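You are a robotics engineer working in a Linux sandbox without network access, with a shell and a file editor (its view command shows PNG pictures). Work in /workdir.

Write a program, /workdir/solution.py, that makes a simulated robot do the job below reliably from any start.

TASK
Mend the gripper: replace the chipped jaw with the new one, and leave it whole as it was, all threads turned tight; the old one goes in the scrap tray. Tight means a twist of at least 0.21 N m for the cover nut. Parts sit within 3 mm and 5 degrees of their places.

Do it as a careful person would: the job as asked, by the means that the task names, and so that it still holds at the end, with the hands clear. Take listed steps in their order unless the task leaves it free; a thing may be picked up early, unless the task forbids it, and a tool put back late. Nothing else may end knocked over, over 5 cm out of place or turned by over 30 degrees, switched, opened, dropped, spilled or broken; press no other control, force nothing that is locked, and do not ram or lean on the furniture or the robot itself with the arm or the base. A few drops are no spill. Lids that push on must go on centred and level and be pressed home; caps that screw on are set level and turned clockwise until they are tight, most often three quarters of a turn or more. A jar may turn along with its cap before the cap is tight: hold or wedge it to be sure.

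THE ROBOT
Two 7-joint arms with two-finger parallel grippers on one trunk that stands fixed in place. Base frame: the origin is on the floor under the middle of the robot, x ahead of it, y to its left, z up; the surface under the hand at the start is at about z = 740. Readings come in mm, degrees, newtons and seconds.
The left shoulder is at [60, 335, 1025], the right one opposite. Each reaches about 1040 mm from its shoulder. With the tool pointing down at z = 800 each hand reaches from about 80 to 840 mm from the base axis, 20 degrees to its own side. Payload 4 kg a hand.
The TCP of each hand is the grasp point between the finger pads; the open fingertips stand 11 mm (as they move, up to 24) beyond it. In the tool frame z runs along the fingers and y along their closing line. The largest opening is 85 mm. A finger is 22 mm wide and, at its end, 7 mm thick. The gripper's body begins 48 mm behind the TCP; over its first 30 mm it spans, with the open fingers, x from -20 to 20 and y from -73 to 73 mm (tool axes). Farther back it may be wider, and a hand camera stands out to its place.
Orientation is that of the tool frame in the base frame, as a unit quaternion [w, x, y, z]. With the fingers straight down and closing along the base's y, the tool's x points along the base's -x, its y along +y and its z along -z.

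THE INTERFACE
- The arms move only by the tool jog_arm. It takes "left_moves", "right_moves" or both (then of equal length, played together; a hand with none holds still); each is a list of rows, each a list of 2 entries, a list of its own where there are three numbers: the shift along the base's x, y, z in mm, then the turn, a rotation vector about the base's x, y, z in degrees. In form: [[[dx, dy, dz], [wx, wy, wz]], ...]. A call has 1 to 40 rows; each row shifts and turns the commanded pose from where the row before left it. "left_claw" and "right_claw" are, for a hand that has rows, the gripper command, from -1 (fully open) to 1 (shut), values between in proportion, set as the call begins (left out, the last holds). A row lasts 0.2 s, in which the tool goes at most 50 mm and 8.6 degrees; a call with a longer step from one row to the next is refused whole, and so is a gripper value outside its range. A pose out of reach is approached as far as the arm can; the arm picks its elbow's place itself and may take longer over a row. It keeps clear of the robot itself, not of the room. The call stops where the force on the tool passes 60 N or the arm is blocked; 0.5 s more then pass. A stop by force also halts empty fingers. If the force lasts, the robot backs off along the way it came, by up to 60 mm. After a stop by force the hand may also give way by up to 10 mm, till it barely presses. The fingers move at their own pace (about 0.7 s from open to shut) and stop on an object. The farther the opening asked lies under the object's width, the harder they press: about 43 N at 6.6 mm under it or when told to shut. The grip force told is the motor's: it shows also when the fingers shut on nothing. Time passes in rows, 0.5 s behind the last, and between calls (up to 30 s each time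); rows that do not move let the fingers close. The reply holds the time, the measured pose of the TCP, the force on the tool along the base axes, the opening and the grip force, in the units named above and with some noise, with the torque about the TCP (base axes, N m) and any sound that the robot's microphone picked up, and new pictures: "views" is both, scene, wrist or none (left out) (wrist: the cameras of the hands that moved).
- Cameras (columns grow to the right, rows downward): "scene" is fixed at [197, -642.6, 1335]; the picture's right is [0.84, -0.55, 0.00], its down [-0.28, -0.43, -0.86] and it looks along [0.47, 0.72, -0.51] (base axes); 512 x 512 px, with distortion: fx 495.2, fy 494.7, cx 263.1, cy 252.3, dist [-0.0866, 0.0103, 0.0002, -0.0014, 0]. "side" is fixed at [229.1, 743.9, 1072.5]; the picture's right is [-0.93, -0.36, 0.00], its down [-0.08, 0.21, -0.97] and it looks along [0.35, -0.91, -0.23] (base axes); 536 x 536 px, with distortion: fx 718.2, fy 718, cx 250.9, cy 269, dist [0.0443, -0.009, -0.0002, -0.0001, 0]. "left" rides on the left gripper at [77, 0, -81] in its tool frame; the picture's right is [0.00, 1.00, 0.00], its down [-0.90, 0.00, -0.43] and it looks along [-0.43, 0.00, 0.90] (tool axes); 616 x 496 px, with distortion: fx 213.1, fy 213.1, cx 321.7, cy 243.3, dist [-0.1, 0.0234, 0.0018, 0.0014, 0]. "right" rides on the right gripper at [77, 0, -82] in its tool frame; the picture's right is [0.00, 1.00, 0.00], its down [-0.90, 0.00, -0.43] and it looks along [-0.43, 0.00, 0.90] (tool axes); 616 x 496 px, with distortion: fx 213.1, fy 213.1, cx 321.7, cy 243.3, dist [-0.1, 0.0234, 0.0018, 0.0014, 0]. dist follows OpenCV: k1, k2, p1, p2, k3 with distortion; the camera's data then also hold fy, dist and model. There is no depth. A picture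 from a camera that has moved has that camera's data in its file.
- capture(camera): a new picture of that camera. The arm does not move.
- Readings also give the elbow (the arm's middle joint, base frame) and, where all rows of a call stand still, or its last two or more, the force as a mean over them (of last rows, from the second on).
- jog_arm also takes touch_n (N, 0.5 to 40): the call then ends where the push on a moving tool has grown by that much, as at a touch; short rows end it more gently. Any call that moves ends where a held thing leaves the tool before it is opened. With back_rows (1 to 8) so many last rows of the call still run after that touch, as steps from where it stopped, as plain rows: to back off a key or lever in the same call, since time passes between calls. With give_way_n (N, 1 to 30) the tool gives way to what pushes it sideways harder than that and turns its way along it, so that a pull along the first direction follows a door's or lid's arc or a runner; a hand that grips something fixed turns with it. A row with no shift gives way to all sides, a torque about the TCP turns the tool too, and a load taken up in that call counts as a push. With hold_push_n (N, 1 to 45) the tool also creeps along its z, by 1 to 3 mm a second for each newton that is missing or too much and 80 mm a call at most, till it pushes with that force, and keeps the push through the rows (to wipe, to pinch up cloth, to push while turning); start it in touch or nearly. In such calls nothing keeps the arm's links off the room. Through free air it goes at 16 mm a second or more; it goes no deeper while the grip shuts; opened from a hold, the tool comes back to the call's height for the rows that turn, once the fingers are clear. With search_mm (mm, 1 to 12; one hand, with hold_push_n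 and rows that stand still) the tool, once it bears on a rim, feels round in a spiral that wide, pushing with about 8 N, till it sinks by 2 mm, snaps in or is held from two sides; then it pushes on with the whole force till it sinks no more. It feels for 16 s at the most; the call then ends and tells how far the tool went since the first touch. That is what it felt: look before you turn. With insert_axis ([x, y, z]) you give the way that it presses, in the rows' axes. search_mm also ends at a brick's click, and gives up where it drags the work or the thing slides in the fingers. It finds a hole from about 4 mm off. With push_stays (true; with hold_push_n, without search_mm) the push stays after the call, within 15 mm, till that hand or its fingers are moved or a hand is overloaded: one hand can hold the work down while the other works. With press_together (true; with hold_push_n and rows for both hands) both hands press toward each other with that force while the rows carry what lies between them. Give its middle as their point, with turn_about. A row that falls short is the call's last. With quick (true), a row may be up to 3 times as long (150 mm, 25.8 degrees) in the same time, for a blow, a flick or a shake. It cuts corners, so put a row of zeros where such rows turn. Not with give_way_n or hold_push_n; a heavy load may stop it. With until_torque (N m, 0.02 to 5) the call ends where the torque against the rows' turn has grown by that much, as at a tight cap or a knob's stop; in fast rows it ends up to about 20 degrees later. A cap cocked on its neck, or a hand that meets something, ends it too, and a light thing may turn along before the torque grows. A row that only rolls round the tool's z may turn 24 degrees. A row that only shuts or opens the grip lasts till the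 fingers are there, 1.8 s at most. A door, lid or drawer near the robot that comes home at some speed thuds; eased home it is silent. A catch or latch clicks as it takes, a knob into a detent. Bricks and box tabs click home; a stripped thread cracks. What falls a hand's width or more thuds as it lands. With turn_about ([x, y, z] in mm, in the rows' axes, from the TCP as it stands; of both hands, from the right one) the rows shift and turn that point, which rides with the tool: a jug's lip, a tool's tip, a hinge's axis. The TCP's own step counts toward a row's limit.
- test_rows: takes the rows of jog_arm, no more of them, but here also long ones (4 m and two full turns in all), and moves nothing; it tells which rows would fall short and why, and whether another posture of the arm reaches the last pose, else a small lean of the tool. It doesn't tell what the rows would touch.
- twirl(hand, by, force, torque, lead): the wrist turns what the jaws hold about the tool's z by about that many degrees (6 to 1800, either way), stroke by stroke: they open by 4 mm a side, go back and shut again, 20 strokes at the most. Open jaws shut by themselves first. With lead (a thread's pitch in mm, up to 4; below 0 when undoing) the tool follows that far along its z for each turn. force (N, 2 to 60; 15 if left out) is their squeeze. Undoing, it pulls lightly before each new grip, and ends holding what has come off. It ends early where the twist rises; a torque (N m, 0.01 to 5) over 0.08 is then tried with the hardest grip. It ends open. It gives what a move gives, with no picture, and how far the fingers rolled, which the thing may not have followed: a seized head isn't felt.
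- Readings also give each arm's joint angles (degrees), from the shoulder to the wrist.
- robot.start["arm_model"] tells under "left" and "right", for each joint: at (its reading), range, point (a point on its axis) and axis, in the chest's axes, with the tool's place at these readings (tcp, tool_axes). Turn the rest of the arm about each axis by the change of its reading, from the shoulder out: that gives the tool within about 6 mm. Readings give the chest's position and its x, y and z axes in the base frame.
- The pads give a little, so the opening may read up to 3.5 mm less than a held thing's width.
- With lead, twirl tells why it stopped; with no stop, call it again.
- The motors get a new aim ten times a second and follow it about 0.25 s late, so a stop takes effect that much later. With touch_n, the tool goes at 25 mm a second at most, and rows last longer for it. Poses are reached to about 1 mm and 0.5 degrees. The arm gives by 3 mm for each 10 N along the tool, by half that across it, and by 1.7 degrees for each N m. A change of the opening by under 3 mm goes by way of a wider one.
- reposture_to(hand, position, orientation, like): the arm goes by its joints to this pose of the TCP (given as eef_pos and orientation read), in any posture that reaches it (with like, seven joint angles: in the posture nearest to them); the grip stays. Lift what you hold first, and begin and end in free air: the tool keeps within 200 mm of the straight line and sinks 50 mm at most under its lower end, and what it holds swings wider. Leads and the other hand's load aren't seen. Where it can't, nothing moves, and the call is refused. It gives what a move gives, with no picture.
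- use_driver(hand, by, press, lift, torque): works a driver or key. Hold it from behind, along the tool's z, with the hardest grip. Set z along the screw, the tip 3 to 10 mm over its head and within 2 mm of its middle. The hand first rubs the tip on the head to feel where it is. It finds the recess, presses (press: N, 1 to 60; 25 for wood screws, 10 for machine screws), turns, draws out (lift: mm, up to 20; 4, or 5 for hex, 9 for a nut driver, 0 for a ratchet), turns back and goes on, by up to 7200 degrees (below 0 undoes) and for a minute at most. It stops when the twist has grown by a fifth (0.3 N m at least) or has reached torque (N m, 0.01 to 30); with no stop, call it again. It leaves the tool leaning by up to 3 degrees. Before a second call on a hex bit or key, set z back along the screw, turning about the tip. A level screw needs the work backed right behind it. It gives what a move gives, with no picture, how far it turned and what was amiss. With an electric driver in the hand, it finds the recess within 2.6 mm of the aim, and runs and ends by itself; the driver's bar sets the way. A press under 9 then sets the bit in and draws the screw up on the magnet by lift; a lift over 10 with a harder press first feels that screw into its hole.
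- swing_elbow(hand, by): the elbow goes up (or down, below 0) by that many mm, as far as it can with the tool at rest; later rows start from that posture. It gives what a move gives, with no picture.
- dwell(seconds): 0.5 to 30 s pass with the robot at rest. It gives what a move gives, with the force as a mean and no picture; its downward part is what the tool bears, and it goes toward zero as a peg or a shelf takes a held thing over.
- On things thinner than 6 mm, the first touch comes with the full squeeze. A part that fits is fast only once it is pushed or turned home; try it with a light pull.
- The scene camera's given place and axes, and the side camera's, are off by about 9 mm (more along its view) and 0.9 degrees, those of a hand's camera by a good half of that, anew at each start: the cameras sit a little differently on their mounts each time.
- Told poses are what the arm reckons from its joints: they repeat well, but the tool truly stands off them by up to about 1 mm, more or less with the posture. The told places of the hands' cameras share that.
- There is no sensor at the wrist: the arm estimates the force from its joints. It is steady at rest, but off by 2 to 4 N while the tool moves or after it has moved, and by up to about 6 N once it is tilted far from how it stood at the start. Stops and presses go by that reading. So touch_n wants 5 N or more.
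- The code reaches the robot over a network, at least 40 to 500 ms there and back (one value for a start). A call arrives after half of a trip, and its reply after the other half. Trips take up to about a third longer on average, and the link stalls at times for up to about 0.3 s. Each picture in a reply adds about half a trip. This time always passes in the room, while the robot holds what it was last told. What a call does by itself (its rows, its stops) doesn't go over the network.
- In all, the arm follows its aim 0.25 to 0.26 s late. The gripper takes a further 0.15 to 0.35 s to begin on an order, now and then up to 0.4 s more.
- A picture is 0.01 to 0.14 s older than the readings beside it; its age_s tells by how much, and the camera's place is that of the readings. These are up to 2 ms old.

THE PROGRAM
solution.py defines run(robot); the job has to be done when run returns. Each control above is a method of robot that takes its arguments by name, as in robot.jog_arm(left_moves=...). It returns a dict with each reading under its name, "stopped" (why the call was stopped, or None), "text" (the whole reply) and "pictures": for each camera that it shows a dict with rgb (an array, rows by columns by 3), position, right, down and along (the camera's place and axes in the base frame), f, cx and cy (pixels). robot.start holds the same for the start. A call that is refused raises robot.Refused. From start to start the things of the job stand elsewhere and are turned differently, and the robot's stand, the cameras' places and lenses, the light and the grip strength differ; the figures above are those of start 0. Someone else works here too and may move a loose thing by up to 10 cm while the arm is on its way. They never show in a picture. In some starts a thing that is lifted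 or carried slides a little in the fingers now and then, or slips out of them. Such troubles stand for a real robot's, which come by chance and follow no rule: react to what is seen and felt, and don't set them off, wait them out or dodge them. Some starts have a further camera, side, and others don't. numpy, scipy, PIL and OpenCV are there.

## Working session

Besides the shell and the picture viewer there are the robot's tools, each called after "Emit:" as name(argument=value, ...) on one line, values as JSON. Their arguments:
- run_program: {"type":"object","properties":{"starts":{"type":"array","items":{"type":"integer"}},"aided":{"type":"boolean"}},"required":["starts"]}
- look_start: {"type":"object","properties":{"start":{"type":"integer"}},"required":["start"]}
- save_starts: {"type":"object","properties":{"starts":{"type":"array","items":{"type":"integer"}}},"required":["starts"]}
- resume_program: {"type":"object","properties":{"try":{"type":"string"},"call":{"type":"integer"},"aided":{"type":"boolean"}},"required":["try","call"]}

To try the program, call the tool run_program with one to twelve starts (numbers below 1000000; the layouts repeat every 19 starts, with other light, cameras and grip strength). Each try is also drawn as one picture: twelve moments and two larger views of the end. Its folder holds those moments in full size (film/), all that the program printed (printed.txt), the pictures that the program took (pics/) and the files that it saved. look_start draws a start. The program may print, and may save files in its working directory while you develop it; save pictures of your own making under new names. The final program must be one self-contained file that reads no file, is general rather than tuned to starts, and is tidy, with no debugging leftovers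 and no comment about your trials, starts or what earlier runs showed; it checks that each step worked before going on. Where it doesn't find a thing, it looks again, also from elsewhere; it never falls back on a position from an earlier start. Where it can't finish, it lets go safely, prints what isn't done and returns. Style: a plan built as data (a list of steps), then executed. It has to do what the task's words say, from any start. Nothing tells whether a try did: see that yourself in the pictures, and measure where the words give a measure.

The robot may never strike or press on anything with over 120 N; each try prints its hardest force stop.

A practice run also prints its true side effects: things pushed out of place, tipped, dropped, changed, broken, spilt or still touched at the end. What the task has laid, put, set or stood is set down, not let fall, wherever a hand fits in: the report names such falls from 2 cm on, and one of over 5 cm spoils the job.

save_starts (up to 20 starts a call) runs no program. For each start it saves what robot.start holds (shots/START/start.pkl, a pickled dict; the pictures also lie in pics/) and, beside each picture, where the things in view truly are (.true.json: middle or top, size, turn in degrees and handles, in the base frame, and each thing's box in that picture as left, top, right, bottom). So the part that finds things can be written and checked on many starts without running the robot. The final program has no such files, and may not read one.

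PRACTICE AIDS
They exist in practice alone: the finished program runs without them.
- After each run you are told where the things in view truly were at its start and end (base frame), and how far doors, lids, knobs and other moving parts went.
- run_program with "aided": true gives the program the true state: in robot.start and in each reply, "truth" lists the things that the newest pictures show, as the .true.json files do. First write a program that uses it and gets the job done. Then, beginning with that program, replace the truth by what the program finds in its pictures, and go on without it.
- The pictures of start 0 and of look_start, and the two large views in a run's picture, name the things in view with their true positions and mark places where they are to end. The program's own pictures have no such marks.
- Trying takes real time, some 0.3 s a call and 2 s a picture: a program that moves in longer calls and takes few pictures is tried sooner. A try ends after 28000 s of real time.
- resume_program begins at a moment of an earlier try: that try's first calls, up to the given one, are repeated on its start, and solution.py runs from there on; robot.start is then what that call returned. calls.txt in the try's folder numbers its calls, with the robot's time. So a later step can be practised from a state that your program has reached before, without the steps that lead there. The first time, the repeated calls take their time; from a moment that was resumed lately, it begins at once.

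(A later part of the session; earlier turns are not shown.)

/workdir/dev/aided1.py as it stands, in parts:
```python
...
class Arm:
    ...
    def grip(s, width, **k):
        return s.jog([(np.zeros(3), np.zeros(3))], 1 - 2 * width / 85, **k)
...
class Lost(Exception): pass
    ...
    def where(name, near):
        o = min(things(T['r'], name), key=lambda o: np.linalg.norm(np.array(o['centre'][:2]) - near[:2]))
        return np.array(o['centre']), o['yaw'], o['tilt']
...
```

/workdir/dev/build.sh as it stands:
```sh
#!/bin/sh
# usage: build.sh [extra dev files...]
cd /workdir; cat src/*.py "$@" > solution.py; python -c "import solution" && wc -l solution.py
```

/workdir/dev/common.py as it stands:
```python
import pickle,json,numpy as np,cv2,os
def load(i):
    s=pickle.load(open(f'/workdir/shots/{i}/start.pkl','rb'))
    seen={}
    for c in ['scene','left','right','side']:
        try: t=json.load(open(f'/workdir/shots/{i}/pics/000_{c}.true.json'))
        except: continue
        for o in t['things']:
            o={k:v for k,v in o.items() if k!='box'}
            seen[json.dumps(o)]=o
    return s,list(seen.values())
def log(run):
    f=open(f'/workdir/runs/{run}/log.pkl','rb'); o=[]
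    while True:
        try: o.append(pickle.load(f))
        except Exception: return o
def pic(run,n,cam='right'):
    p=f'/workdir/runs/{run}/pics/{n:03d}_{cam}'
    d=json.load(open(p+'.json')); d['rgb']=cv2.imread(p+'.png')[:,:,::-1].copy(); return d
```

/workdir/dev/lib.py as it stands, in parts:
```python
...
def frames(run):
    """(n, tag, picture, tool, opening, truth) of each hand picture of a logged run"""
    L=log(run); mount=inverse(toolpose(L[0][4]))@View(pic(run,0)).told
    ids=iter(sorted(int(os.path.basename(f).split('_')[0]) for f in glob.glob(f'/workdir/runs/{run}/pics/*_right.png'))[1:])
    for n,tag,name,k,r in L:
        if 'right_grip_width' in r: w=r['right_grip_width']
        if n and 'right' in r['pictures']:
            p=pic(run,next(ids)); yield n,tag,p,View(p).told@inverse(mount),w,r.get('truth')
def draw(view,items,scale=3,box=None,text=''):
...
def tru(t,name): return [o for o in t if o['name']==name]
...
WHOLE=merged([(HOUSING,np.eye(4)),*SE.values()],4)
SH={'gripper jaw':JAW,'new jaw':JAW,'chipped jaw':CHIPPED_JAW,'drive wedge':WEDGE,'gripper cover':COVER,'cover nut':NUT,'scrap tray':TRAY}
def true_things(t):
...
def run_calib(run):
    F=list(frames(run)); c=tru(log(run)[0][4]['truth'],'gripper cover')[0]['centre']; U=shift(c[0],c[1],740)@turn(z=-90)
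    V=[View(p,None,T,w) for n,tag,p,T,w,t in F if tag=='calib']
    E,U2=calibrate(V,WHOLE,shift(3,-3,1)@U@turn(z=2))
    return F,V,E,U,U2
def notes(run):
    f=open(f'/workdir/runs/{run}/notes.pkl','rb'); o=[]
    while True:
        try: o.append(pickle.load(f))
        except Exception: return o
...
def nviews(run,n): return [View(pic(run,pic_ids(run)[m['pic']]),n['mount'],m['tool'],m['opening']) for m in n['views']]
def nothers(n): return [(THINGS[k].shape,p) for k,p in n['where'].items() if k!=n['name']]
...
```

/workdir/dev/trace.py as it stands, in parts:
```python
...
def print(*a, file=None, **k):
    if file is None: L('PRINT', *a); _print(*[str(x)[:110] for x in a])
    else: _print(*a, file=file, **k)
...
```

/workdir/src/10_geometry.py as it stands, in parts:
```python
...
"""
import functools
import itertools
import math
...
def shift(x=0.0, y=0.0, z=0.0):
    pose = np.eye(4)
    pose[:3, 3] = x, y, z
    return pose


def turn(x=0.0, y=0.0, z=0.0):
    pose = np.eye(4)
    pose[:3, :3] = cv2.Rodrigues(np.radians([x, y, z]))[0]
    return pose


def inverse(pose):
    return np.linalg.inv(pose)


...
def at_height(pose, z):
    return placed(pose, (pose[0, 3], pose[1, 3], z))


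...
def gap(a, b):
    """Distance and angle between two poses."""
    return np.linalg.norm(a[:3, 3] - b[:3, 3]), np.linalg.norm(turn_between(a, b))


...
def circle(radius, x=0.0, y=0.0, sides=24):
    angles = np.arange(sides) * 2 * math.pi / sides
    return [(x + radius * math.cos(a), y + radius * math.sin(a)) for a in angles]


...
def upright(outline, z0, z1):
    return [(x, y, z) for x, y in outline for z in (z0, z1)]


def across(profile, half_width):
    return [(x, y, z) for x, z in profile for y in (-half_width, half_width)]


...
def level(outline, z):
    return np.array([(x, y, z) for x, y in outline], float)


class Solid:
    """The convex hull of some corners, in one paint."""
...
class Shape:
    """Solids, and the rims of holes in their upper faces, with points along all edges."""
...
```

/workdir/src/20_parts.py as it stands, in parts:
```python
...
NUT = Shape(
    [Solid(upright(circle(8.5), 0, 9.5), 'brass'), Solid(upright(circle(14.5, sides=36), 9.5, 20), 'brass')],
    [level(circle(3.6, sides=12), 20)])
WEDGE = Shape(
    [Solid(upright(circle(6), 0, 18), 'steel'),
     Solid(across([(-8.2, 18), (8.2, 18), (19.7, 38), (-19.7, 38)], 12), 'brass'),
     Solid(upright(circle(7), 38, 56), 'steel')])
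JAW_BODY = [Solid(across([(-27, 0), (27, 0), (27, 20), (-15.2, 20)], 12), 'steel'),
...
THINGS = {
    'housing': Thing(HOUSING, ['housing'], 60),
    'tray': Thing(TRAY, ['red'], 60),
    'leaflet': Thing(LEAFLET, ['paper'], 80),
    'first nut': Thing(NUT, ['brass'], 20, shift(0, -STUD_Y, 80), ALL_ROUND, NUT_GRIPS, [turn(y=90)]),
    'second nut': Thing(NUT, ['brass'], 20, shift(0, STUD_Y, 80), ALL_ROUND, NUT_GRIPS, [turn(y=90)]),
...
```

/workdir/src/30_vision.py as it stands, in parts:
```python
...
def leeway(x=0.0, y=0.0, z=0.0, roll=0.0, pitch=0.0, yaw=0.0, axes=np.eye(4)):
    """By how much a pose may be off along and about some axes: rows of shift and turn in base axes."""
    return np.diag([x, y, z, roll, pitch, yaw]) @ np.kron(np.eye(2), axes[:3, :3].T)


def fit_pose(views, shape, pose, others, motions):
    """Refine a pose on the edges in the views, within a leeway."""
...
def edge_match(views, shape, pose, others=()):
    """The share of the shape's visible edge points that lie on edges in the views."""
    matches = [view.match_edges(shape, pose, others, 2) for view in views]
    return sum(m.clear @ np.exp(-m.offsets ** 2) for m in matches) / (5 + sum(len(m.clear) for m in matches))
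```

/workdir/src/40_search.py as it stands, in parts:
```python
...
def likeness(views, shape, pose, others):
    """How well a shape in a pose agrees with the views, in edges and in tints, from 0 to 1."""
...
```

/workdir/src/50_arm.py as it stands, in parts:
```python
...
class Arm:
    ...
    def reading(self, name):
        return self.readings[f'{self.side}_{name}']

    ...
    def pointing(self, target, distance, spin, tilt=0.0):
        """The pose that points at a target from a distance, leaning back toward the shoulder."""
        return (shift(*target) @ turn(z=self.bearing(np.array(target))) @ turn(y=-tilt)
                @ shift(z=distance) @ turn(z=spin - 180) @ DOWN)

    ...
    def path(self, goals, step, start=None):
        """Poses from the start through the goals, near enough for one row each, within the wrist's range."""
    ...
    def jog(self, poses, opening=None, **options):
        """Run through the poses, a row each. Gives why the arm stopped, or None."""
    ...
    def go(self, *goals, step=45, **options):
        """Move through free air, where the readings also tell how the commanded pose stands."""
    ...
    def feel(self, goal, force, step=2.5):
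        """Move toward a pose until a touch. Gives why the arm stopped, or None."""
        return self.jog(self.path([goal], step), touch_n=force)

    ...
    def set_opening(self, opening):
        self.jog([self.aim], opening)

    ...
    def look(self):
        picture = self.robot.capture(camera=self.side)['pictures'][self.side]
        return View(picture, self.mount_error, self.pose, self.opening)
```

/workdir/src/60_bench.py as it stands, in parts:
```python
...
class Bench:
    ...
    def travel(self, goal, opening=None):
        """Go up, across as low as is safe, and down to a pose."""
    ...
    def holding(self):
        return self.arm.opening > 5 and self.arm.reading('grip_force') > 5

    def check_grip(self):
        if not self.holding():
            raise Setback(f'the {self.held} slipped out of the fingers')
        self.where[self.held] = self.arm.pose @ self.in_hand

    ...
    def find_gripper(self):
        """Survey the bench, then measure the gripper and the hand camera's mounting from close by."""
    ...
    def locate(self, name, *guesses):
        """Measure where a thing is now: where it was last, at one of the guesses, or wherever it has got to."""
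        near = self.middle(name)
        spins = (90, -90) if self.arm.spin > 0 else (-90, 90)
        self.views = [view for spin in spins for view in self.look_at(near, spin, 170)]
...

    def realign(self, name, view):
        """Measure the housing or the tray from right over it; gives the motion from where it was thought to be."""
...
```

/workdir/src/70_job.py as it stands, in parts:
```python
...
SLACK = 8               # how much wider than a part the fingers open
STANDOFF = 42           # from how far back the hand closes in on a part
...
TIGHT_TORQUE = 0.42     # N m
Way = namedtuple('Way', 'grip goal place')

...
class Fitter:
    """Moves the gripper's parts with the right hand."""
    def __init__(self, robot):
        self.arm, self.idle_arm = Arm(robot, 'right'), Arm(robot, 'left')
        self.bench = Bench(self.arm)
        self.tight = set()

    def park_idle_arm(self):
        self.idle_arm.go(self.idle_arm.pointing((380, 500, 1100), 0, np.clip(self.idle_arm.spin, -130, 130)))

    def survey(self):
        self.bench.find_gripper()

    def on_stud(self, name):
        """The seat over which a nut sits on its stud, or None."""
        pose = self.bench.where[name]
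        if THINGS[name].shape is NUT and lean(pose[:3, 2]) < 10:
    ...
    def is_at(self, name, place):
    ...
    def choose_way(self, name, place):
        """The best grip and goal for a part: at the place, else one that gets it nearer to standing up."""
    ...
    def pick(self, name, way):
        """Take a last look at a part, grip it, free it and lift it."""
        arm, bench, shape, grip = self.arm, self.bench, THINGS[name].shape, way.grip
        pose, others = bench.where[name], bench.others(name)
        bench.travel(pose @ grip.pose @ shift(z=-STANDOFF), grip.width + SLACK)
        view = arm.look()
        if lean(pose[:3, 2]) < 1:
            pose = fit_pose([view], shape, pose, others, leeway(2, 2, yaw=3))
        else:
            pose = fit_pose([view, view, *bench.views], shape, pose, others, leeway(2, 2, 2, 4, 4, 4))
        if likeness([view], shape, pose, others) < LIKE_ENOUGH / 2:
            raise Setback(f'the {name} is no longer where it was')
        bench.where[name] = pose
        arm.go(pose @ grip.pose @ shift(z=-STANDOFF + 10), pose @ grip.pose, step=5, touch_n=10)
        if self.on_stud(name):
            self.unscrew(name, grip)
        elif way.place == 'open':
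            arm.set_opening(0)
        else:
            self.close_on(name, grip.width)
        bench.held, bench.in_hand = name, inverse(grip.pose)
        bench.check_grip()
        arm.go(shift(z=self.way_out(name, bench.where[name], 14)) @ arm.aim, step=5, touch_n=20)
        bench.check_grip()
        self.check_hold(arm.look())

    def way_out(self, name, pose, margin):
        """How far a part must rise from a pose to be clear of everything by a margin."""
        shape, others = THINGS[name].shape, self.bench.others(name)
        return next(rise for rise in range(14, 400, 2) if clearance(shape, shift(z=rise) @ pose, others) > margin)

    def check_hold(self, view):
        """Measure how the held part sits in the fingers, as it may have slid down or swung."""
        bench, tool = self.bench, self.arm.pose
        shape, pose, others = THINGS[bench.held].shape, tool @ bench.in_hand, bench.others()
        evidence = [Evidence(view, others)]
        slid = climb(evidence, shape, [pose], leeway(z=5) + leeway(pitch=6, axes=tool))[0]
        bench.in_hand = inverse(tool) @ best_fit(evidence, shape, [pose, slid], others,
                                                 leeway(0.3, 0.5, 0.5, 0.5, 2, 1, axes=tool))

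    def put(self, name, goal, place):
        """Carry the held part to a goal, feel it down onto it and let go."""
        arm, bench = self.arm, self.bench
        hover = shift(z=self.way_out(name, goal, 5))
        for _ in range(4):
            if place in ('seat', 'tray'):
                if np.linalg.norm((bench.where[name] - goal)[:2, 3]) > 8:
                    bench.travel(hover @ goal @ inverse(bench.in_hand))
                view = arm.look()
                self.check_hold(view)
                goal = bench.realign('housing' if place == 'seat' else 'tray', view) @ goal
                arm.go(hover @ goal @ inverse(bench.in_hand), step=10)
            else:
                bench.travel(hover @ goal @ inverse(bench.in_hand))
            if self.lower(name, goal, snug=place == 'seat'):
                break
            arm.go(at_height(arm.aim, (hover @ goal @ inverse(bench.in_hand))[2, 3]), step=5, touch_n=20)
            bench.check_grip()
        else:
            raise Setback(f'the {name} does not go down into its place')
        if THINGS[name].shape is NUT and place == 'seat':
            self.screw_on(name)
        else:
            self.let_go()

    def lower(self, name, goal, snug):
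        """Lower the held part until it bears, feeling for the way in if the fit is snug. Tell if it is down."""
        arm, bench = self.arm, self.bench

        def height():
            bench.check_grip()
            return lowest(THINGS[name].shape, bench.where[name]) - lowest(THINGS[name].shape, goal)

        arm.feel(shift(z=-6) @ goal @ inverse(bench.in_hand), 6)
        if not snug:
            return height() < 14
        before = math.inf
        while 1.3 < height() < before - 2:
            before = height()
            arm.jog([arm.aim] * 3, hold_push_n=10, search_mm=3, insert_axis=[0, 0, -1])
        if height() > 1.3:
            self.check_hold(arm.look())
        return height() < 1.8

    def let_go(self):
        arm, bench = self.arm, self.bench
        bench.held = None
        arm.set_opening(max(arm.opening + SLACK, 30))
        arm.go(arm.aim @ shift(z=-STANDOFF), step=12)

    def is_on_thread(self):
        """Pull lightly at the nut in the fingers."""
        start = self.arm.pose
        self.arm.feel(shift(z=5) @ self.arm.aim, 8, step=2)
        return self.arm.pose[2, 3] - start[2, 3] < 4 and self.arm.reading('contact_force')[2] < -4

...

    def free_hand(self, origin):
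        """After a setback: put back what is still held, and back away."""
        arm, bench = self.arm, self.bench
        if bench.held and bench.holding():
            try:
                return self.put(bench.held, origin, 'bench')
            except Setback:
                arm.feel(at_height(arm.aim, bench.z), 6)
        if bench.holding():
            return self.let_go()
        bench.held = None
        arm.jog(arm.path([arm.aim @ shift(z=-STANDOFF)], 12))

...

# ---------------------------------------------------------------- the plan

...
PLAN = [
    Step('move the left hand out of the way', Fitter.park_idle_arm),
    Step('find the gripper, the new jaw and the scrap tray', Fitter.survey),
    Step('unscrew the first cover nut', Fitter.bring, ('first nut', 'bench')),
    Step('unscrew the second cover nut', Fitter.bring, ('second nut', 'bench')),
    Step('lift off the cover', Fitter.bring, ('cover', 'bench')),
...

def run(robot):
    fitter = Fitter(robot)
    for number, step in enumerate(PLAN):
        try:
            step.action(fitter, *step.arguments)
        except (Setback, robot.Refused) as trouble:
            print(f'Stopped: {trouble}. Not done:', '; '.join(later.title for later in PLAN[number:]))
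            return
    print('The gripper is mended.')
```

View /workdir/my/a.png

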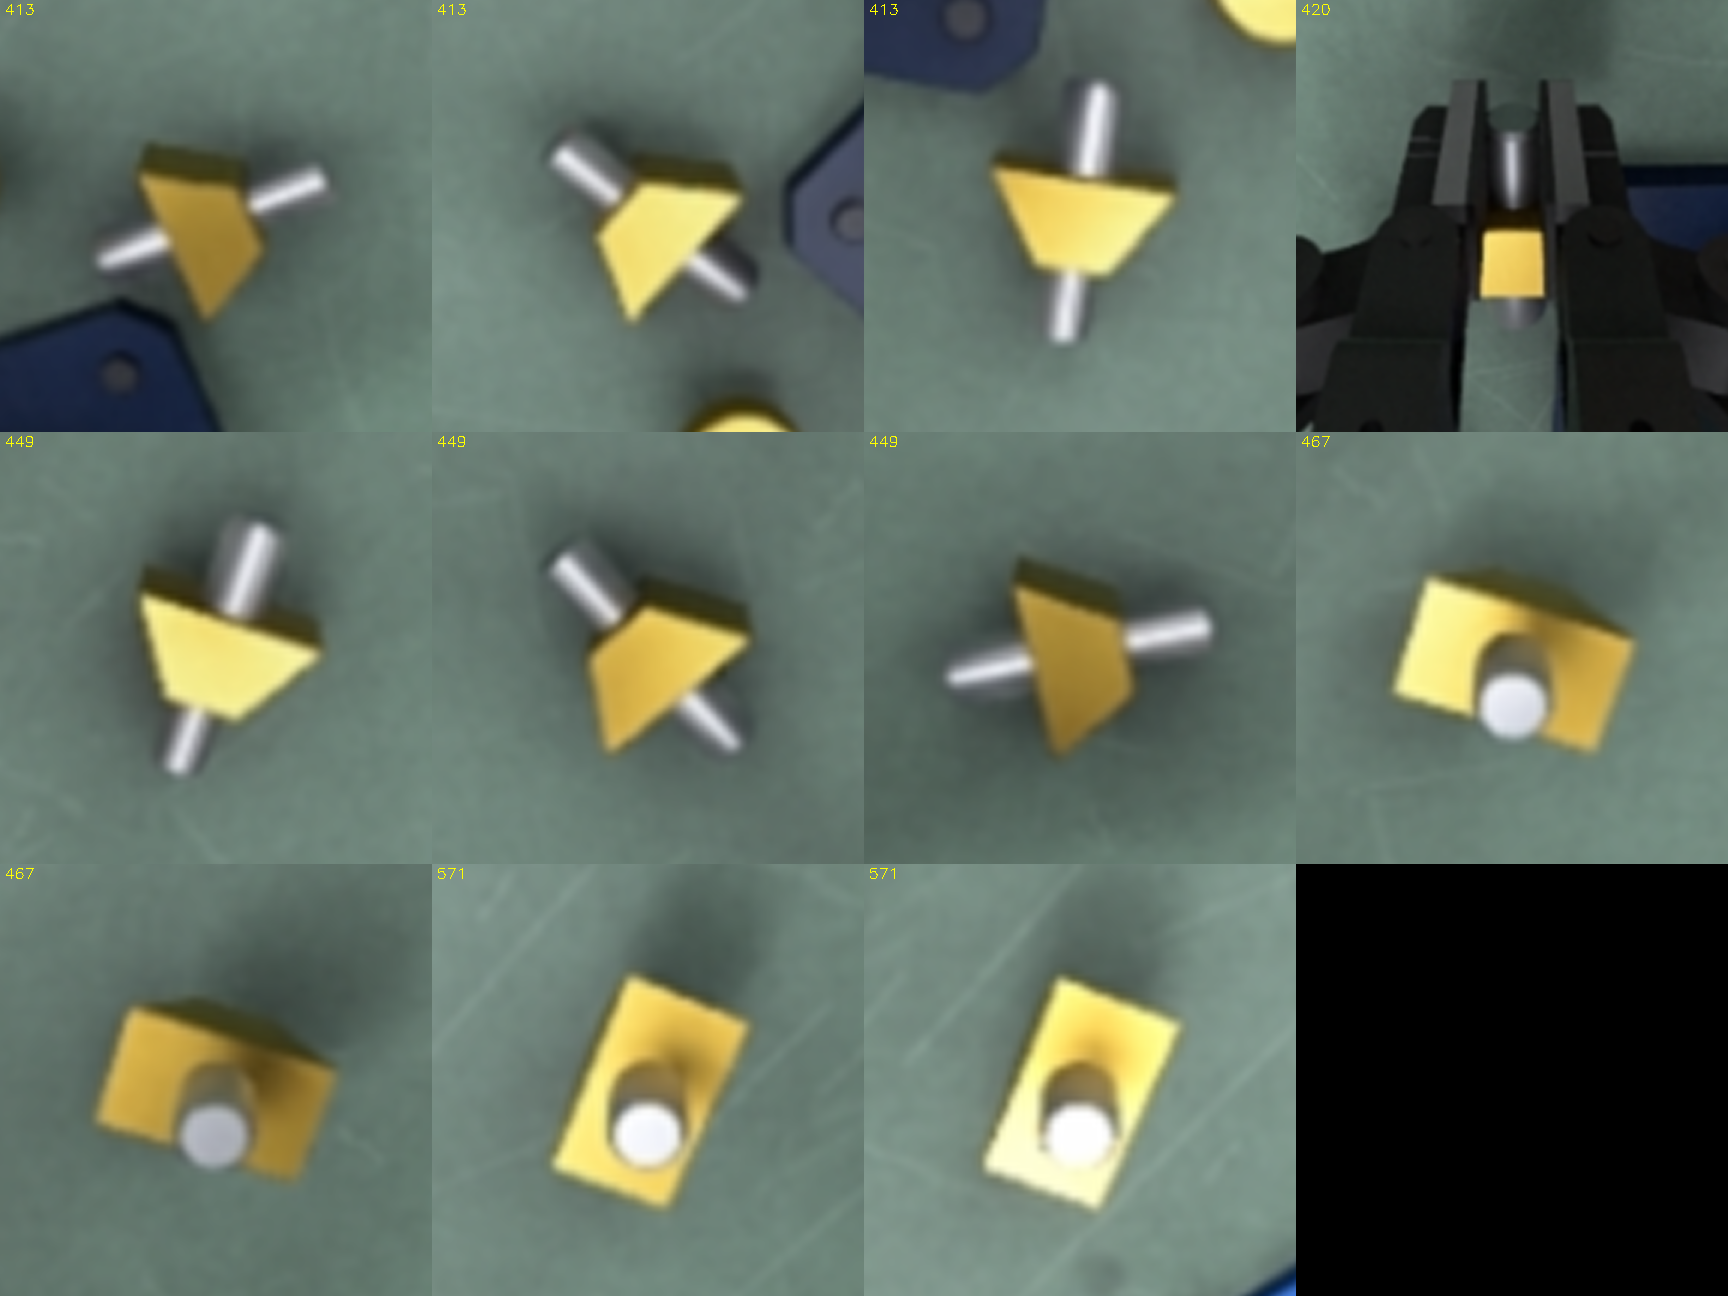

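```bash
cd /workdir && sed -i 's/View(pic(run,0)).told/View(pic(run,0),np.eye(4),np.eye(4),85).told/; s/View(p).told/View(p,np.eye(4),np.eye(4),85).told/; s/View(p,None,T,w)/View(p,np.eye(4),T,w)/' dev/lib.py && cat > dev/fitwedge.py <<'E'
import sys; sys.path.insert(0,'dev')
from lib import *
sets=[]
for n in notes('010_start1'):
    if n['name']=='wedge':
        o=tru(n['views'][-1]['truth'],'drive wedge')[0]
        pose=n['pose']
        if o['tilt']==0: pose=shift(*o['centre'])@turn(z=o['yaw'])@shift(z=-28)
        if o['tilt'] in (0,90) or n['n'] in (536,540,578): sets.append((n['n'],nviews('010_start1',n),pose,nothers(n),o['tilt']))
def mk(p):
    rt,tl,r,rb,bl,r2,xt,xb,hw=p
    return Shape([Solid([*upright(circle(r2),bl,18),*level(circle(rb),0)],'steel'),
     Solid(across([(-xb, 18), (xb, 18), (xt, 38), (-xt, 38)], hw), 'brass'),
     Solid([*upright(circle(r),38,56-tl),*level(circle(rt),56)], 'steel')])
def score(p,pr=False):
    S=mk(p); t=0
    for n,V,pose,oth,tilt in sets:
        T=fit_pose(V,S,pose,oth,leeway(1,1,.5,yaw=2) if tilt==0 else leeway(1,1,1,1,1,2))
        m=edge_match(V,S,T,oth); t+=m
        if pr: print(n,round(m,2),round(likeness(V,S,T,oth),2),T[:3,3])
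    return t/len(sets)
p=np.array([5.4,4,7,5.5,3,6,19.7,8.2,12.])
best=score(p);print(best)
for it in range(2):
  for i,st in enumerate([.25,1.5,.25,.4,1.5,.4,.25,.3,.25]):
    for s in (-1,1):
        while True:
            q=p.copy(); q[i]+=s*st/(it+1)
            if q[i]<=0: break
            sc=score(q)
            if sc>best: best,p=sc,q
            else: break
    print(i,p,round(best,4),flush=True)
score(p,True)
E
time python dev/fitwedge.py
```

```text
0.6905522551714389
0 [ 5.65  4.    7.    5.5   3.    6.   19.7   8.2  12.  ] 0.6961
1 [ 5.65  5.5   7.    5.5   3.    6.   19.7   8.2  12.  ] 0.6963
2 [ 5.65  5.5   7.    5.5   3.    6.   19.7   8.2  12.  ] 0.6963
3 [ 5.65  5.5   7.    5.1   3.    6.   19.7   8.2  12.  ] 0.6972
4 [ 5.65  5.5   7.    5.1   3.    6.   19.7   8.2  12.  ] 0.6972
5 [ 5.65  5.5   7.    5.1   3.    6.   19.7   8.2  12.  ] 0.6972
6 [ 5.65  5.5   7.    5.1   3.    6.   19.2   8.2  12.  ] 0.703
7 [ 5.65  5.5   7.    5.1   3.    6.   19.2   7.   12.  ] 0.7082
8 [ 5.65  5.5   7.    5.1   3.    6.   19.2   7.   11.5 ] 0.7448
0 [ 5.53  5.5   7.    5.1   3.    6.   19.2   7.   11.5 ] 0.7469
1 [ 5.53  5.5   7.    5.1   3.    6.   19.2   7.   11.5 ] 0.7469
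2 [ 5.53  5.5   7.    5.1   3.    6.   19.2   7.   11.5 ] 0.7469
3 [ 5.53  5.5   7.    4.3   3.    6.   19.2   7.   11.5 ] 0.7503
4 [ 5.53  5.5   7.    4.3   3.    6.   19.2   7.   11.5 ] 0.7503
5 [ 5.53  5.5   7.    4.3   3.    6.   19.2   7.   11.5 ] 0.7503
6 [ 5.53  5.5   7.    4.3   3.    6.   19.32  7.   11.5 ] 0.7525
7 [ 5.53  5.5   7.    4.3   3.    6.   19.32  7.   11.5 ] 0.7525
8 [ 5.53  5.5   7.    4.3   3.    6.   19.32  7.   11.38] 0.7536
390 0.85 0.66 [590.34 -99.78 773.75]
413 0.57 0.54 [499.48  44.03 752.5 ]
429 0.58 0.54 [450.05  66.43 752.01]
449 0.62 0.58 [442.25 120.63 751.47]
457 0.65 0.26 [442.27 119.72 764.85]
467 0.85 0.68 [449.84  80.56 739.72]
529 0.82 0.66 [449.77  80.67 739.53]
536 0.66 0.34 [449.9   80.12 754.18]
540 0.67 0.23 [ 590.36 -100.44  818.22]
554 0.86 0.66 [590.38 -99.86 773.65]
571 0.8 0.61 [ 452.47 -180.03  739.58]
578 0.66 0.31 [ 453.03 -179.74  753.54]
596 0.88 0.65 [ 590.76 -100.14  773.81]
613 0.8 0.61 [ 451.53 -179.94  739.59]
639 0.87 0.65 [ 590.54 -100.25  773.5 ]
656 0.81 0.62 [ 450.95 -180.05  739.72]
677 0.83 0.58 [ 590.29 -100.24  773.79]
real	0m40.520s
user	0m40.166s
sys	0m0.488s
```

```bash
cd /workdir && python - <<'E'
import re
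def sub(path, old, new, count=1):
    s=open(path).read(); assert s.count(old)>=1, old; open(path,'w').write(s.replace(old,new,count))
sub('src/20_parts.py', """    [Solid(upright(circle(6), 0, 18), 'steel'),
     Solid(across([(-8.2, 18), (8.2, 18), (19.7, 38), (-19.7, 38)], 12), 'brass'),
     Solid(upright(circle(7), 38, 56), 'steel')])""", """    [Solid([*level(circle(4.7), 0), *upright(circle(6), 3, 18)], 'steel'),
     Solid(across([(-7.6, 18), (7.6, 18), (19.3, 38), (-19.3, 38)], 11.5), 'brass'),
     Solid([*upright(circle(7), 38, 52), *level(circle(5.5), 56)], 'steel')])""")
sub('src/10_geometry.py','import functools\n','import contextlib\nimport functools\n')
j='src/70_job.py'
sub(j,'''        self.tight = set()

    def park_idle_arm(self):
        self.idle_arm.go(self.idle_arm.pointing((380, 500, 1100), 0, np.clip(self.idle_arm.spin, -130, 130)))

    def survey(self):
        self.bench.find_gripper()

    def on_stud(self, name):
        """The seat over which a nut sits on its stud, or None."""
''','''        self.troubles = Setback, robot.Refused
        self.tight, self.taken_from = set(), {}

    def park_idle_arm(self):
        self.idle_arm.go(self.idle_arm.pointing((380, 500, 1100), 0, np.clip(self.idle_arm.spin, -130, 130)))
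        return True

    def survey(self):
        self.bench.find_gripper()
        return True

    def on_stud(self, name):
        """Tell whether a part is a nut that sits on its stud."""
''')
sub(j,'''        bench.where[name] = pose
        arm.go(pose @ grip.pose @ shift(z=-STANDOFF + 10)''','''        bench.where[name] = self.taken_from[name] = pose
        arm.go(pose @ grip.pose @ shift(z=-STANDOFF + 10)''')
sub(j,'''        bench.held, bench.in_hand = name, inverse(grip.pose)
        bench.check_grip()
        arm.go(shift(z=self.way_out(name, bench.where[name], 14)) @ arm.aim, step=5, touch_n=20)
        bench.check_grip()
        self.check_hold(arm.look())
''','''        bench.held, bench.in_hand = name, inverse(grip.pose)
        self.lift_out()

    def lift_out(self):
        arm, bench = self.arm, self.bench
        bench.check_grip()
        arm.go(shift(z=self.way_out(bench.held, bench.where[bench.held], 14)) @ arm.aim, step=5, touch_n=20)
        self.check_hold(arm.look())
''')
sub(j,'''        bench, tool = self.bench, self.arm.pose
        shape, pose''','''        bench, tool = self.bench, self.arm.pose
        bench.check_grip()
        shape, pose''')
sub(j,'''        for _ in range(4):
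            if place in ('seat', 'tray'):
                if np.linalg.norm((bench.where[name] - goal)[:2, 3]) > 8:
                    bench.travel(hover @ goal @ inverse(bench.in_hand))
                view = arm.look()
                self.check_hold(view)
                goal = bench.realign('housing' if place == 'seat' else 'tray', view) @ goal
                arm.go(hover @ goal @ inverse(bench.in_hand), step=10)
            else:
                bench.travel(hover @ goal @ inverse(bench.in_hand))
            if self.lower(name, goal, snug=place == 'seat'):
                break
            arm.go(at_height(arm.aim, (hover @ goal @ inverse(bench.in_hand))[2, 3]), step=5, touch_n=20)
            bench.check_grip()
''','''        bench.travel(hover @ goal @ inverse(bench.in_hand))
        for _ in range(4):
            view = arm.look()
            self.check_hold(view)
            if place in ('seat', 'tray'):
                goal = bench.realign('housing' if place == 'seat' else 'tray', view) @ goal
            over_it = hover @ goal @ inverse(bench.in_hand)
            arm.go(over_it, step=10)
            if self.lower(name, goal, snug=place == 'seat'):
                break
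            arm.go(at_height(arm.aim, over_it[2, 3]), step=5, touch_n=20)
''')
sub(j,'''        arm.feel(shift(z=-6) @ goal @ inverse(bench.in_hand), 6)
''','''        bench.check_grip()
        arm.feel(shift(z=-6) @ goal @ inverse(bench.in_hand), 6)
''')
sub(j,'''        arm.set_opening(max(arm.opening + SLACK, 30))
        arm.go(arm.aim @ shift(z=-STANDOFF), step=12)
''','''        if bench.holding():
            arm.set_opening(max(arm.opening + SLACK, 30))
        arm.jog(arm.path([arm.aim @ shift(z=-STANDOFF)], 12))
''')
sub(j,"""        return self.arm.pose[2, 3] - start[2, 3] < 4 and self.arm.reading('contact_force')[2] < -4""","""        return self.arm.pose[2, 3] - start[2, 3] < 2.5""")
s=open(j).read()
a=s.index('    def free_hand(self, origin):'); b=s.index('# ---------------------------------------------------------------- the plan')
s=s[:a]+'''    def free_hand(self):
        """After a setback: put back what is still held, or else set it down where it is, and back away."""
        arm, bench, name = self.arm, self.bench, self.bench.held
        if name and gap(arm.pose @ bench.in_hand, self.taken_from[name])[0] > 10:
            with contextlib.suppress(*self.troubles):
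                self.lift_out()
                return self.put(name, self.taken_from[name], 'bench')
        if name and bench.holding():
            arm.feel(at_height(arm.aim, bench.z), 6)
        self.let_go()

    def bring(self, name, place):
        """Look whether a part is at a place. If it is not, take it there, or at least stand it up."""
        bench = self.bench
        if place == 'tray':
            bench.locate('tray')
        bench.locate(name, self.taken_from.get(name, bench.where[name]))
        needs_turning = THINGS[name].shape is NUT and place == 'seat' and name not in self.tight
        if self.is_at(name, place) and not needs_turning:
            return True
        way = self.choose_way(name, place)
        self.pick(name, way)
        self.put(name, way.goal, way.place)
        return False

    def withdraw(self):
        self.bench.travel(self.arm.pointing((450, -300, 1050), 0, 0), 85)
        return True

    def carry_out(self, step):
        """Repeat a step's action until it finds its work done; tell whether it did."""
        for _ in range(ROUNDS):
            try:
                if step.action(self, *step.arguments):
                    return True
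            except self.troubles as trouble:
                print(f'Setback: {trouble}.')
                self.free_hand()
        return False


'''+s[b:]
a=s.index('def run(robot):')
s=s[:a]+'''def run(robot):
    fitter = Fitter(robot)
    for number, step in enumerate(PLAN):
        if not fitter.carry_out(step):
            print('Not done:', '; '.join(later.title for later in PLAN[number:]))
            return
    print('The gripper is mended.')
'''
s=s.replace("Way = namedtuple","ROUNDS = 14             # how often a step is tried\nWay = namedtuple")
open(j,'w').write(s)
E
cat > dev/sub.py <<'E'
def sub(path, old, new, count=1):
    path='/workdir/src/'+path if not path.startswith('/') else path
    s=open(path).read(); assert s.count(old)>=1, old; open(path,'w').write(s.replace(old,new,count))
def between(path, a, b, new):
    path='/workdir/src/'+path
    s=open(path).read(); i=s.index(a); j=s.index(b,i); open(path,'w').write(s[:i]+new+s[j:])
E
python - <<'E'
import sys; sys.path.insert(0,'/workdir/dev')
from common import *
L=log('010_start1')
for n,_,name,k,r in L:
    if name=='capture': print({k:(v if k not in('truth',) else '..') for k,v in r.items()}); break
E
```

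```text
{'stopped': None, 'text': 'taken', 'taken': '', 'truth': '..', 'pictures': ['right']}
```

```bash
cd /workdir && dev/build.sh dev/trace.py
```

```text
1435 solution.py
```

Emit:
run_program(starts=[0,3,13,2,4,6,9,10,11,14,15,16], aided=true)

```text
start 0: the program ran to its end; ended at 1162 s after 530 calls; force stops 0; side effects: none; picture: runs/011_start0/film.png
truly, at the start (base frame, mm): gripper jaw middle [590.0, -65.0, 829.0], turned 90.0 degrees; new jaw middle [728.0, -86.0, 777.0], turned 87.0 degrees; gripper cover middle [590.0, -100.0, 824.0], turned -90.0 degrees; cover nut middle [546.0, -100.0, 830.0], turned -90.0 degrees; cover nut middle [634.0, -100.0, 830.0], turned -90.0 degrees; chipped jaw middle [590.0, -135.0, 829.0], turned -90.0 degrees; scrap top [610.0, 200.0, 744.0], turned -90.0 degrees; scrap tray middle [610.0, 200.0, 757.0], turned -90.0 degrees
truly, at the end (base frame, mm): gripper jaw middle [590.0, -65.0, 829.0], turned 90.0 degrees; new jaw middle [590.0, -136.0, 829.0], turned -91.0 degrees; drive wedge middle [590.0, -100.0, 802.0], turned -90.0 degrees; gripper cover middle [590.0, -100.0, 824.0], turned -91.0 degrees; cover nut middle [546.0, -100.0, 830.0], turned -85.0 degrees; cover nut middle [634.0, -100.0, 830.0], turned -82.0 degrees; chipped jaw middle [599.0, 177.0, 781.0], turned -119.0 degrees; scrap top [610.0, 200.0, 744.0], turned -90.0 degrees
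Setback: the arm stopped on its way (stopped in row 11 (right hand): the held thing left the tool; the command
Setback: the cover slipped out of the fingers.
Setback: the arm stopped on its way (stopped in row 4 (right hand): the force on the tool changed by as much a
The gripper is mended.

start 3: the program ran to its end; ended at 1209 s after 528 calls; force stops 0; side effects: none; picture: runs/011_start3/film.png
truly, at the start (base frame, mm): gripper jaw middle [590.0, -15.0, 829.0], turned 90.0 degrees; new jaw middle [621.0, -222.0, 777.0], turned 33.0 degrees; gripper cover middle [590.0, -50.0, 824.0], turned -90.0 degrees; cover nut middle [546.0, -50.0, 830.0], turned -90.0 degrees; cover nut middle [634.0, -50.0, 830.0], turned -90.0 degrees; chipped jaw middle [590.0, -85.0, 829.0], turned -90.0 degrees; scrap top [610.0, 250.0, 744.0], turned -90.0 degrees; scrap tray middle [610.0, 250.0, 757.0], turned -90.0 degrees
truly, at the end (base frame, mm): gripper jaw middle [590.0, -14.0, 829.0], turned 90.0 degrees; new jaw middle [590.0, -85.0, 829.0], turned -90.0 degrees; drive wedge middle [590.0, -50.0, 802.0], turned -90.0 degrees; gripper cover middle [589.0, -50.0, 824.0], turned -91.0 degrees; cover nut middle [546.0, -50.0, 830.0], turned -105.0 degrees; cover nut middle [634.0, -50.0, 830.0], turned -109.0 degrees; chipped jaw middle [600.0, 228.0, 781.0], turned -121.0 degrees; scrap top [610.0, 250.0, 744.0], turned -90.0 degrees
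Setback: the cover is no longer where it was.
The gripper is mended.

start 13: the program ran to its end; ended at 1177 s after 498 calls; force stops 0; side effects: none; picture: runs/011_start13/film.png
truly, at the start (base frame, mm): gripper jaw middle [590.0, -15.0, 829.0], turned 90.0 degrees; new jaw middle [489.0, -208.0, 777.0], turned 10.0 degrees; drive wedge middle [590.0, -50.0, 802.0], turned -90.0 degrees; gripper cover middle [590.0, -50.0, 824.0], turned -90.0 degrees; cover nut middle [546.0, -50.0, 830.0], turned -90.0 degrees; cover nut middle [634.0, -50.0, 830.0], turned -90.0 degrees; chipped jaw middle [590.0, -85.0, 829.0], turned -90.0 degrees; scrap top [610.0, 250.0, 744.0], turned -90.0 degrees; scrap tray middle [610.0, 250.0, 757.0], turned -90.0 degrees; leaflet middle [838.0, -57.0, 873.0], turned -92.0 degrees
truly, at the end (base frame, mm): gripper jaw middle [590.0, -15.0, 829.0], turned 90.0 degrees; new jaw middle [590.0, -85.0, 829.0], turned -90.0 degrees; drive wedge middle [590.0, -50.0, 802.0], turned -90.0 degrees; gripper cover middle [589.0, -50.0, 824.0], turned -91.0 degrees; cover nut middle [546.0, -50.0, 830.0], turned -100.0 degrees; cover nut middle [634.0, -50.0, 830.0], turned -106.0 degrees; chipped jaw middle [600.0, 226.0, 781.0], turned -120.0 degrees; scrap top [610.0, 250.0, 744.0], turned -90.0 degrees
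The gripper is mended.

start 2: the program ran to its end; ended at 1304 s after 559 calls; force stops 0; side effects: none; picture: runs/011_start2/film.png
truly, at the start (base frame, mm): gripper jaw middle [590.0, -65.0, 829.0], turned 90.0 degrees; new jaw middle [727.0, -76.0, 777.0], turned -92.0 degrees; gripper cover middle [590.0, -100.0, 824.0], turned -90.0 degrees; cover nut middle [546.0, -100.0, 830.0], turned -90.0 degrees; cover nut middle [634.0, -100.0, 830.0], turned -90.0 degrees; chipped jaw middle [590.0, -135.0, 829.0], turned -90.0 degrees; scrap top [610.0, 200.0, 744.0], turned -90.0 degrees; scrap tray middle [610.0, 200.0, 757.0], turned -90.0 degrees
truly, at the end (base frame, mm): gripper jaw middle [590.0, -64.0, 829.0], turned 90.0 degrees; new jaw middle [590.0, -136.0, 829.0], turned -91.0 degrees; drive wedge middle [590.0, -100.0, 802.0], turned -90.0 degrees; gripper cover middle [589.0, -100.0, 824.0], turned -91.0 degrees; cover nut middle [546.0, -100.0, 830.0], turned -110.0 degrees; cover nut middle [634.0, -100.0, 830.0], turned -83.0 degrees; chipped jaw middle [599.0, 176.0, 781.0], turned -120.0 degrees; scrap top [610.0, 200.0, 744.0], turned -90.0 degrees
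Setback: the first nut slipped out of the fingers.
Setback: the arm stopped on its way (stopped in row 12 (right hand): the held thing left the tool; the command
Setback: the arm stopped on its way (stopped in row 8 (right hand): the held thing left the tool; the commande
The gripper is mended.

start 4: the program ran to its end; ended at 1015 s after 431 calls; force stops 0; side effects: none; picture: runs/011_start4/film.png
truly, at the start (base frame, mm): gripper jaw middle [590.0, -15.0, 829.0], turned 90.0 degrees; new jaw middle [550.0, -406.0, 777.0], turned 89.0 degrees; gripper cover middle [590.0, -50.0, 824.0], turned -90.0 degrees; cover nut middle [546.0, -50.0, 830.0], turned -90.0 degrees; cover nut middle [634.0, -50.0, 830.0], turned -90.0 degrees; chipped jaw middle [590.0, -85.0, 829.0], turned -90.0 degrees; scrap top [610.0, 250.0, 744.0], turned -90.0 degrees; scrap tray middle [610.0, 250.0, 757.0], turned -90.0 degrees; leaflet middle [853.0, -56.0, 873.0], turned -85.0 degrees
truly, at the end (base frame, mm): gripper jaw middle [590.0, -15.0, 829.0], turned 90.0 degrees; new jaw middle [550.0, -406.0, 777.0], turned 89.0 degrees; gripper cover middle [590.0, -49.0, 824.0], turned -90.0 degrees; cover nut middle [468.0, 10.0, 750.0], turned -79.0 degrees; cover nut middle [529.0, 130.0, 750.0], turned 118.0 degrees; chipped jaw middle [590.0, -85.0, 829.0], turned -90.0 degrees; scrap top [610.0, 250.0, 744.0], turned -90.0 degrees; scrap tray middle [610.0, 250.0, 757.0], turned -90.0 degrees; leaflet middle [855.0, -56.0, 873.0], turned -85.0 degrees
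Setback: the second nut slipped out of the fingers.
Setback: the arm stopped on its way (stopped in row 15 (right hand): the held thing left the tool; the command
Not done: unscrew the second cover nut; lift off the cover; take out the drive wedge; put the chipped jaw in the scrap t

start 6: the program ran to its end; ended at 6171 s after 2109 calls; force stops 0; side effects: none; picture: runs/011_start6/film.png
truly, at the start (base frame, mm): gripper jaw middle [640.0, -15.0, 829.0], turned 90.0 degrees; new jaw middle [535.0, -290.0, 777.0], turned 98.0 degrees; gripper cover middle [640.0, -50.0, 824.0], turned -90.0 degrees; cover nut middle [596.0, -50.0, 830.0], turned -90.0 degrees; cover nut middle [684.0, -50.0, 830.0], turned -90.0 degrees; chipped jaw middle [640.0, -85.0, 829.0], turned -90.0 degrees; scrap top [660.0, 250.0, 744.0], turned -90.0 degrees; scrap tray middle [660.0, 250.0, 757.0], turned -90.0 degrees
truly, at the end (base frame, mm): gripper jaw middle [661.0, 251.0, 781.0], turned 121.0 degrees; new jaw middle [640.0, -84.0, 829.0], turned -90.0 degrees; drive wedge middle [541.0, 170.0, 768.0], turned -151.0 degrees; gripper cover middle [441.0, -90.0, 752.0], turned -97.0 degrees; cover nut middle [521.0, 10.0, 750.0], turned -65.0 degrees; cover nut middle [662.0, -189.0, 750.0], turned -67.0 degrees; chipped jaw middle [640.0, -22.0, 829.0], turned -90.0 degrees; scrap top [660.0, 250.0, 744.0], turned -90.0 degrees; leaflet middle [870.0, 8.0, 873.0], turned -93.0 degrees; scrap tray middle [660.0, 250.0, 757.0], turned -90.0 degrees
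Setback: the wedge slipped out of the fingers.
Setback: the arm stopped on its way (stopped in row 28 (right hand): the force on the tool changed by as much 
Setback: the good jaw is not to be seen.
Setback: the good jaw is not to be seen.
Setback: the good jaw is not to be seen.
Setback: the good jaw is not to be seen.
Setback: the good jaw is not to be seen.
Setback: the good jaw is not to be seen.
Setback: the good jaw is not to be seen.
Setback: the good jaw is not to be seen.
Setback: the good jaw is not to be seen.
Setback: the good jaw is not to be seen.
Setback: the good jaw is not to be seen.
Setback: the good jaw is not to be seen.
Setback: the good jaw is not to be seen.
Setback: the good jaw is not to be seen.
Not done: see that the good jaw is in its place; put back the drive wedge; put back the cover; screw the second cover nu

start 9: the program ran to its end; ended at 1192 s after 507 calls; force stops 0; side effects: none; picture: runs/011_start9/film.png
truly, at the start (base frame, mm): gripper jaw middle [590.0, -115.0, 829.0], turned 90.0 degrees; new jaw middle [625.0, -392.0, 777.0], turned -9.0 degrees; gripper cover middle [590.0, -150.0, 824.0], turned -90.0 degrees; cover nut middle [546.0, -150.0, 830.0], turned -90.0 degrees; cover nut middle [634.0, -150.0, 830.0], turned -90.0 degrees; chipped jaw middle [590.0, -185.0, 829.0], turned -90.0 degrees; scrap top [610.0, 150.0, 744.0], turned -90.0 degrees; scrap tray middle [610.0, 150.0, 757.0], turned -90.0 degrees; leaflet middle [821.0, -205.0, 873.0], turned -91.0 degrees
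truly, at the end (base frame, mm): gripper jaw middle [590.0, -115.0, 829.0], turned 90.0 degrees; new jaw middle [590.0, -185.0, 829.0], turned -90.0 degrees; drive wedge middle [590.0, -150.0, 802.0], turned -90.0 degrees; gripper cover middle [589.0, -150.0, 824.0], turned -90.0 degrees; cover nut middle [546.0, -150.0, 830.0], turned -88.0 degrees; cover nut middle [634.0, -150.0, 830.0], turned -128.0 degrees; chipped jaw middle [618.0, 166.0, 781.0], turned -119.0 degrees; scrap top [610.0, 150.0, 744.0], turned -90.0 degrees; leaflet middle [821.0, -205.0, 873.0], turned -91.0 degrees
Setback: the arm stopped on its way (stopped in row 8 (right hand): the held thing left the tool; the commande
The gripper is mended.

start 10: the program ran to its end; ended at 1150 s after 494 calls; force stops 0; side effects: none; picture: runs/011_start10/film.png
truly, at the start (base frame, mm): gripper jaw middle [590.0, -65.0, 829.0], turned 90.0 degrees; new jaw middle [595.0, -343.0, 777.0], turned 87.0 degrees; gripper cover middle [590.0, -100.0, 824.0], turned -90.0 degrees; cover nut middle [546.0, -100.0, 830.0], turned -90.0 degrees; cover nut middle [634.0, -100.0, 830.0], turned -90.0 degrees; chipped jaw middle [590.0, -135.0, 829.0], turned -90.0 degrees; scrap top [610.0, 200.0, 744.0], turned -90.0 degrees; scrap tray middle [610.0, 200.0, 757.0], turned -90.0 degrees
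truly, at the end (base frame, mm): gripper jaw middle [590.0, -65.0, 829.0], turned 90.0 degrees; new jaw middle [590.0, -135.0, 829.0], turned -90.0 degrees; drive wedge middle [590.0, -100.0, 802.0], turned -89.0 degrees; gripper cover middle [589.0, -101.0, 824.0], turned -90.0 degrees; cover nut middle [546.0, -100.0, 830.0], turned -109.0 degrees; cover nut middle [634.0, -100.0, 830.0], turned -87.0 degrees; chipped jaw middle [598.0, 176.0, 781.0], turned -120.0 degrees; scrap top [610.0, 200.0, 744.0], turned -90.0 degrees
The gripper is mended.

start 11: the program ran to its end; ended at 1196 s after 516 calls; force stops 0; side effects: none; picture: runs/011_start11/film.png
truly, at the start (base frame, mm): gripper jaw middle [640.0, -165.0, 829.0], turned 90.0 degrees; new jaw middle [577.0, -412.0, 777.0], turned 138.0 degrees; gripper cover middle [640.0, -200.0, 824.0], turned -90.0 degrees; cover nut middle [596.0, -200.0, 830.0], turned -90.0 degrees; cover nut middle [684.0, -200.0, 830.0], turned -90.0 degrees; chipped jaw middle [640.0, -235.0, 829.0], turned -90.0 degrees; scrap top [660.0, 100.0, 744.0], turned -90.0 degrees; scrap tray middle [660.0, 100.0, 757.0], turned -90.0 degrees
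truly, at the end (base frame, mm): gripper jaw middle [640.0, -165.0, 829.0], turned 90.0 degrees; new jaw middle [640.0, -235.0, 829.0], turned -90.0 degrees; drive wedge middle [640.0, -200.0, 802.0], turned -90.0 degrees; gripper cover middle [639.0, -201.0, 824.0], turned -90.0 degrees; cover nut middle [596.0, -200.0, 830.0], turned -82.0 degrees; cover nut middle [684.0, -200.0, 830.0], turned -113.0 degrees; chipped jaw middle [663.0, 100.0, 781.0], turned -149.0 degrees; scrap top [660.0, 100.0, 744.0], turned -90.0 degrees
The gripper is mended.

start 14: the program ran to its end; ended at 1150 s after 523 calls; force stops 0; side effects: none; picture: runs/011_start14/film.png
truly, at the start (base frame, mm): gripper jaw middle [590.0, -165.0, 829.0], turned 90.0 degrees; new jaw middle [626.0, -405.0, 777.0], turned -29.0 degrees; gripper cover middle [590.0, -200.0, 824.0], turned -90.0 degrees; cover nut middle [546.0, -200.0, 830.0], turned -90.0 degrees; cover nut middle [634.0, -200.0, 830.0], turned -90.0 degrees; chipped jaw middle [590.0, -235.0, 829.0], turned -90.0 degrees; scrap top [610.0, 100.0, 744.0], turned -90.0 degrees; scrap tray middle [610.0, 100.0, 757.0], turned -90.0 degrees
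truly, at the end (base frame, mm): gripper jaw middle [590.0, -165.0, 829.0], turned 90.0 degrees; new jaw middle [590.0, -236.0, 829.0], turned -90.0 degrees; drive wedge middle [590.0, -200.0, 802.0], turned -90.0 degrees; gripper cover middle [589.0, -201.0, 824.0], turned -90.0 degrees; cover nut middle [546.0, -200.0, 830.0], turned -87.0 degrees; cover nut middle [634.0, -200.0, 830.0], turned -112.0 degrees; chipped jaw middle [599.0, 99.0, 781.0], turned -88.0 degrees; scrap top [610.0, 100.0, 744.0], turned -90.0 degrees
Setback: the arm stopped on its way (stopped in row 7 (right hand): the held thing left the tool; the commande
The gripper is mended.

start 15: the program ran to its end; ended at 1568 s after 628 calls; force stops 0; side effects: none; picture: runs/011_start15/film.png
truly, at the start (base frame, mm): gripper jaw middle [640.0, -15.0, 829.0], turned 90.0 degrees; new jaw middle [643.0, -282.0, 777.0], turned -57.0 degrees; gripper cover middle [640.0, -50.0, 824.0], turned -90.0 degrees; cover nut middle [596.0, -50.0, 830.0], turned -90.0 degrees; cover nut middle [684.0, -50.0, 830.0], turned -90.0 degrees; chipped jaw middle [640.0, -85.0, 829.0], turned -90.0 degrees; scrap top [660.0, 250.0, 744.0], turned -90.0 degrees; scrap tray middle [660.0, 250.0, 757.0], turned -90.0 degrees
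truly, at the end (base frame, mm): gripper jaw middle [640.0, -15.0, 829.0], turned 90.0 degrees; new jaw middle [640.0, -84.0, 829.0], turned -90.0 degrees; drive wedge middle [640.0, -50.0, 802.0], turned -90.0 degrees; gripper cover middle [641.0, -50.0, 824.0], turned -90.0 degrees; cover nut middle [596.0, -50.0, 830.0], turned -79.0 degrees; cover nut middle [684.0, -50.0, 830.0], turned -94.0 degrees; chipped jaw middle [648.0, 250.0, 781.0], turned -120.0 degrees; scrap top [660.0, 250.0, 744.0], turned -90.0 degrees
Setback: the arm stopped on its way (stopped in row 7 (right hand): the held thing left the tool; the commande
Setback: the fingers did not get hold of the first nut.
The gripper is mended.

start 16: the program ran to its end; ended at 1376 s after 593 calls; force stops 0; side effects: none; picture: runs/011_start16/film.png
truly, at the start (base frame, mm): gripper jaw middle [590.0, -15.0, 829.0], turned 90.0 degrees; new jaw middle [533.0, -239.0, 777.0], turned -45.0 degrees; gripper cover middle [590.0, -50.0, 824.0], turned -90.0 degrees; cover nut middle [546.0, -50.0, 830.0], turned -90.0 degrees; cover nut middle [634.0, -50.0, 830.0], turned -90.0 degrees; chipped jaw middle [590.0, -85.0, 829.0], turned -90.0 degrees; scrap top [610.0, 250.0, 744.0], turned -90.0 degrees; scrap tray middle [610.0, 250.0, 757.0], turned -90.0 degrees
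truly, at the end (base frame, mm): gripper jaw middle [590.0, -15.0, 829.0], turned 90.0 degrees; new jaw middle [590.0, -86.0, 829.0], turned -89.0 degrees; drive wedge middle [590.0, -50.0, 802.0], turned -91.0 degrees; gripper cover middle [590.0, -50.0, 824.0], turned -90.0 degrees; cover nut middle [546.0, -50.0, 830.0], turned -103.0 degrees; cover nut middle [634.0, -50.0, 830.0], turned -114.0 degrees; chipped jaw middle [615.0, 236.0, 755.0], turned -38.0 degrees; scrap top [610.0, 250.0, 744.0], turned -90.0 degrees
Setback: the arm stopped on its way (stopped in row 12 (right hand): the held thing left the tool; the command
Setback: the arm stopped on its way (stopped in row 7 (right hand): the held thing left the tool; the commande
The gripper is mended.
```

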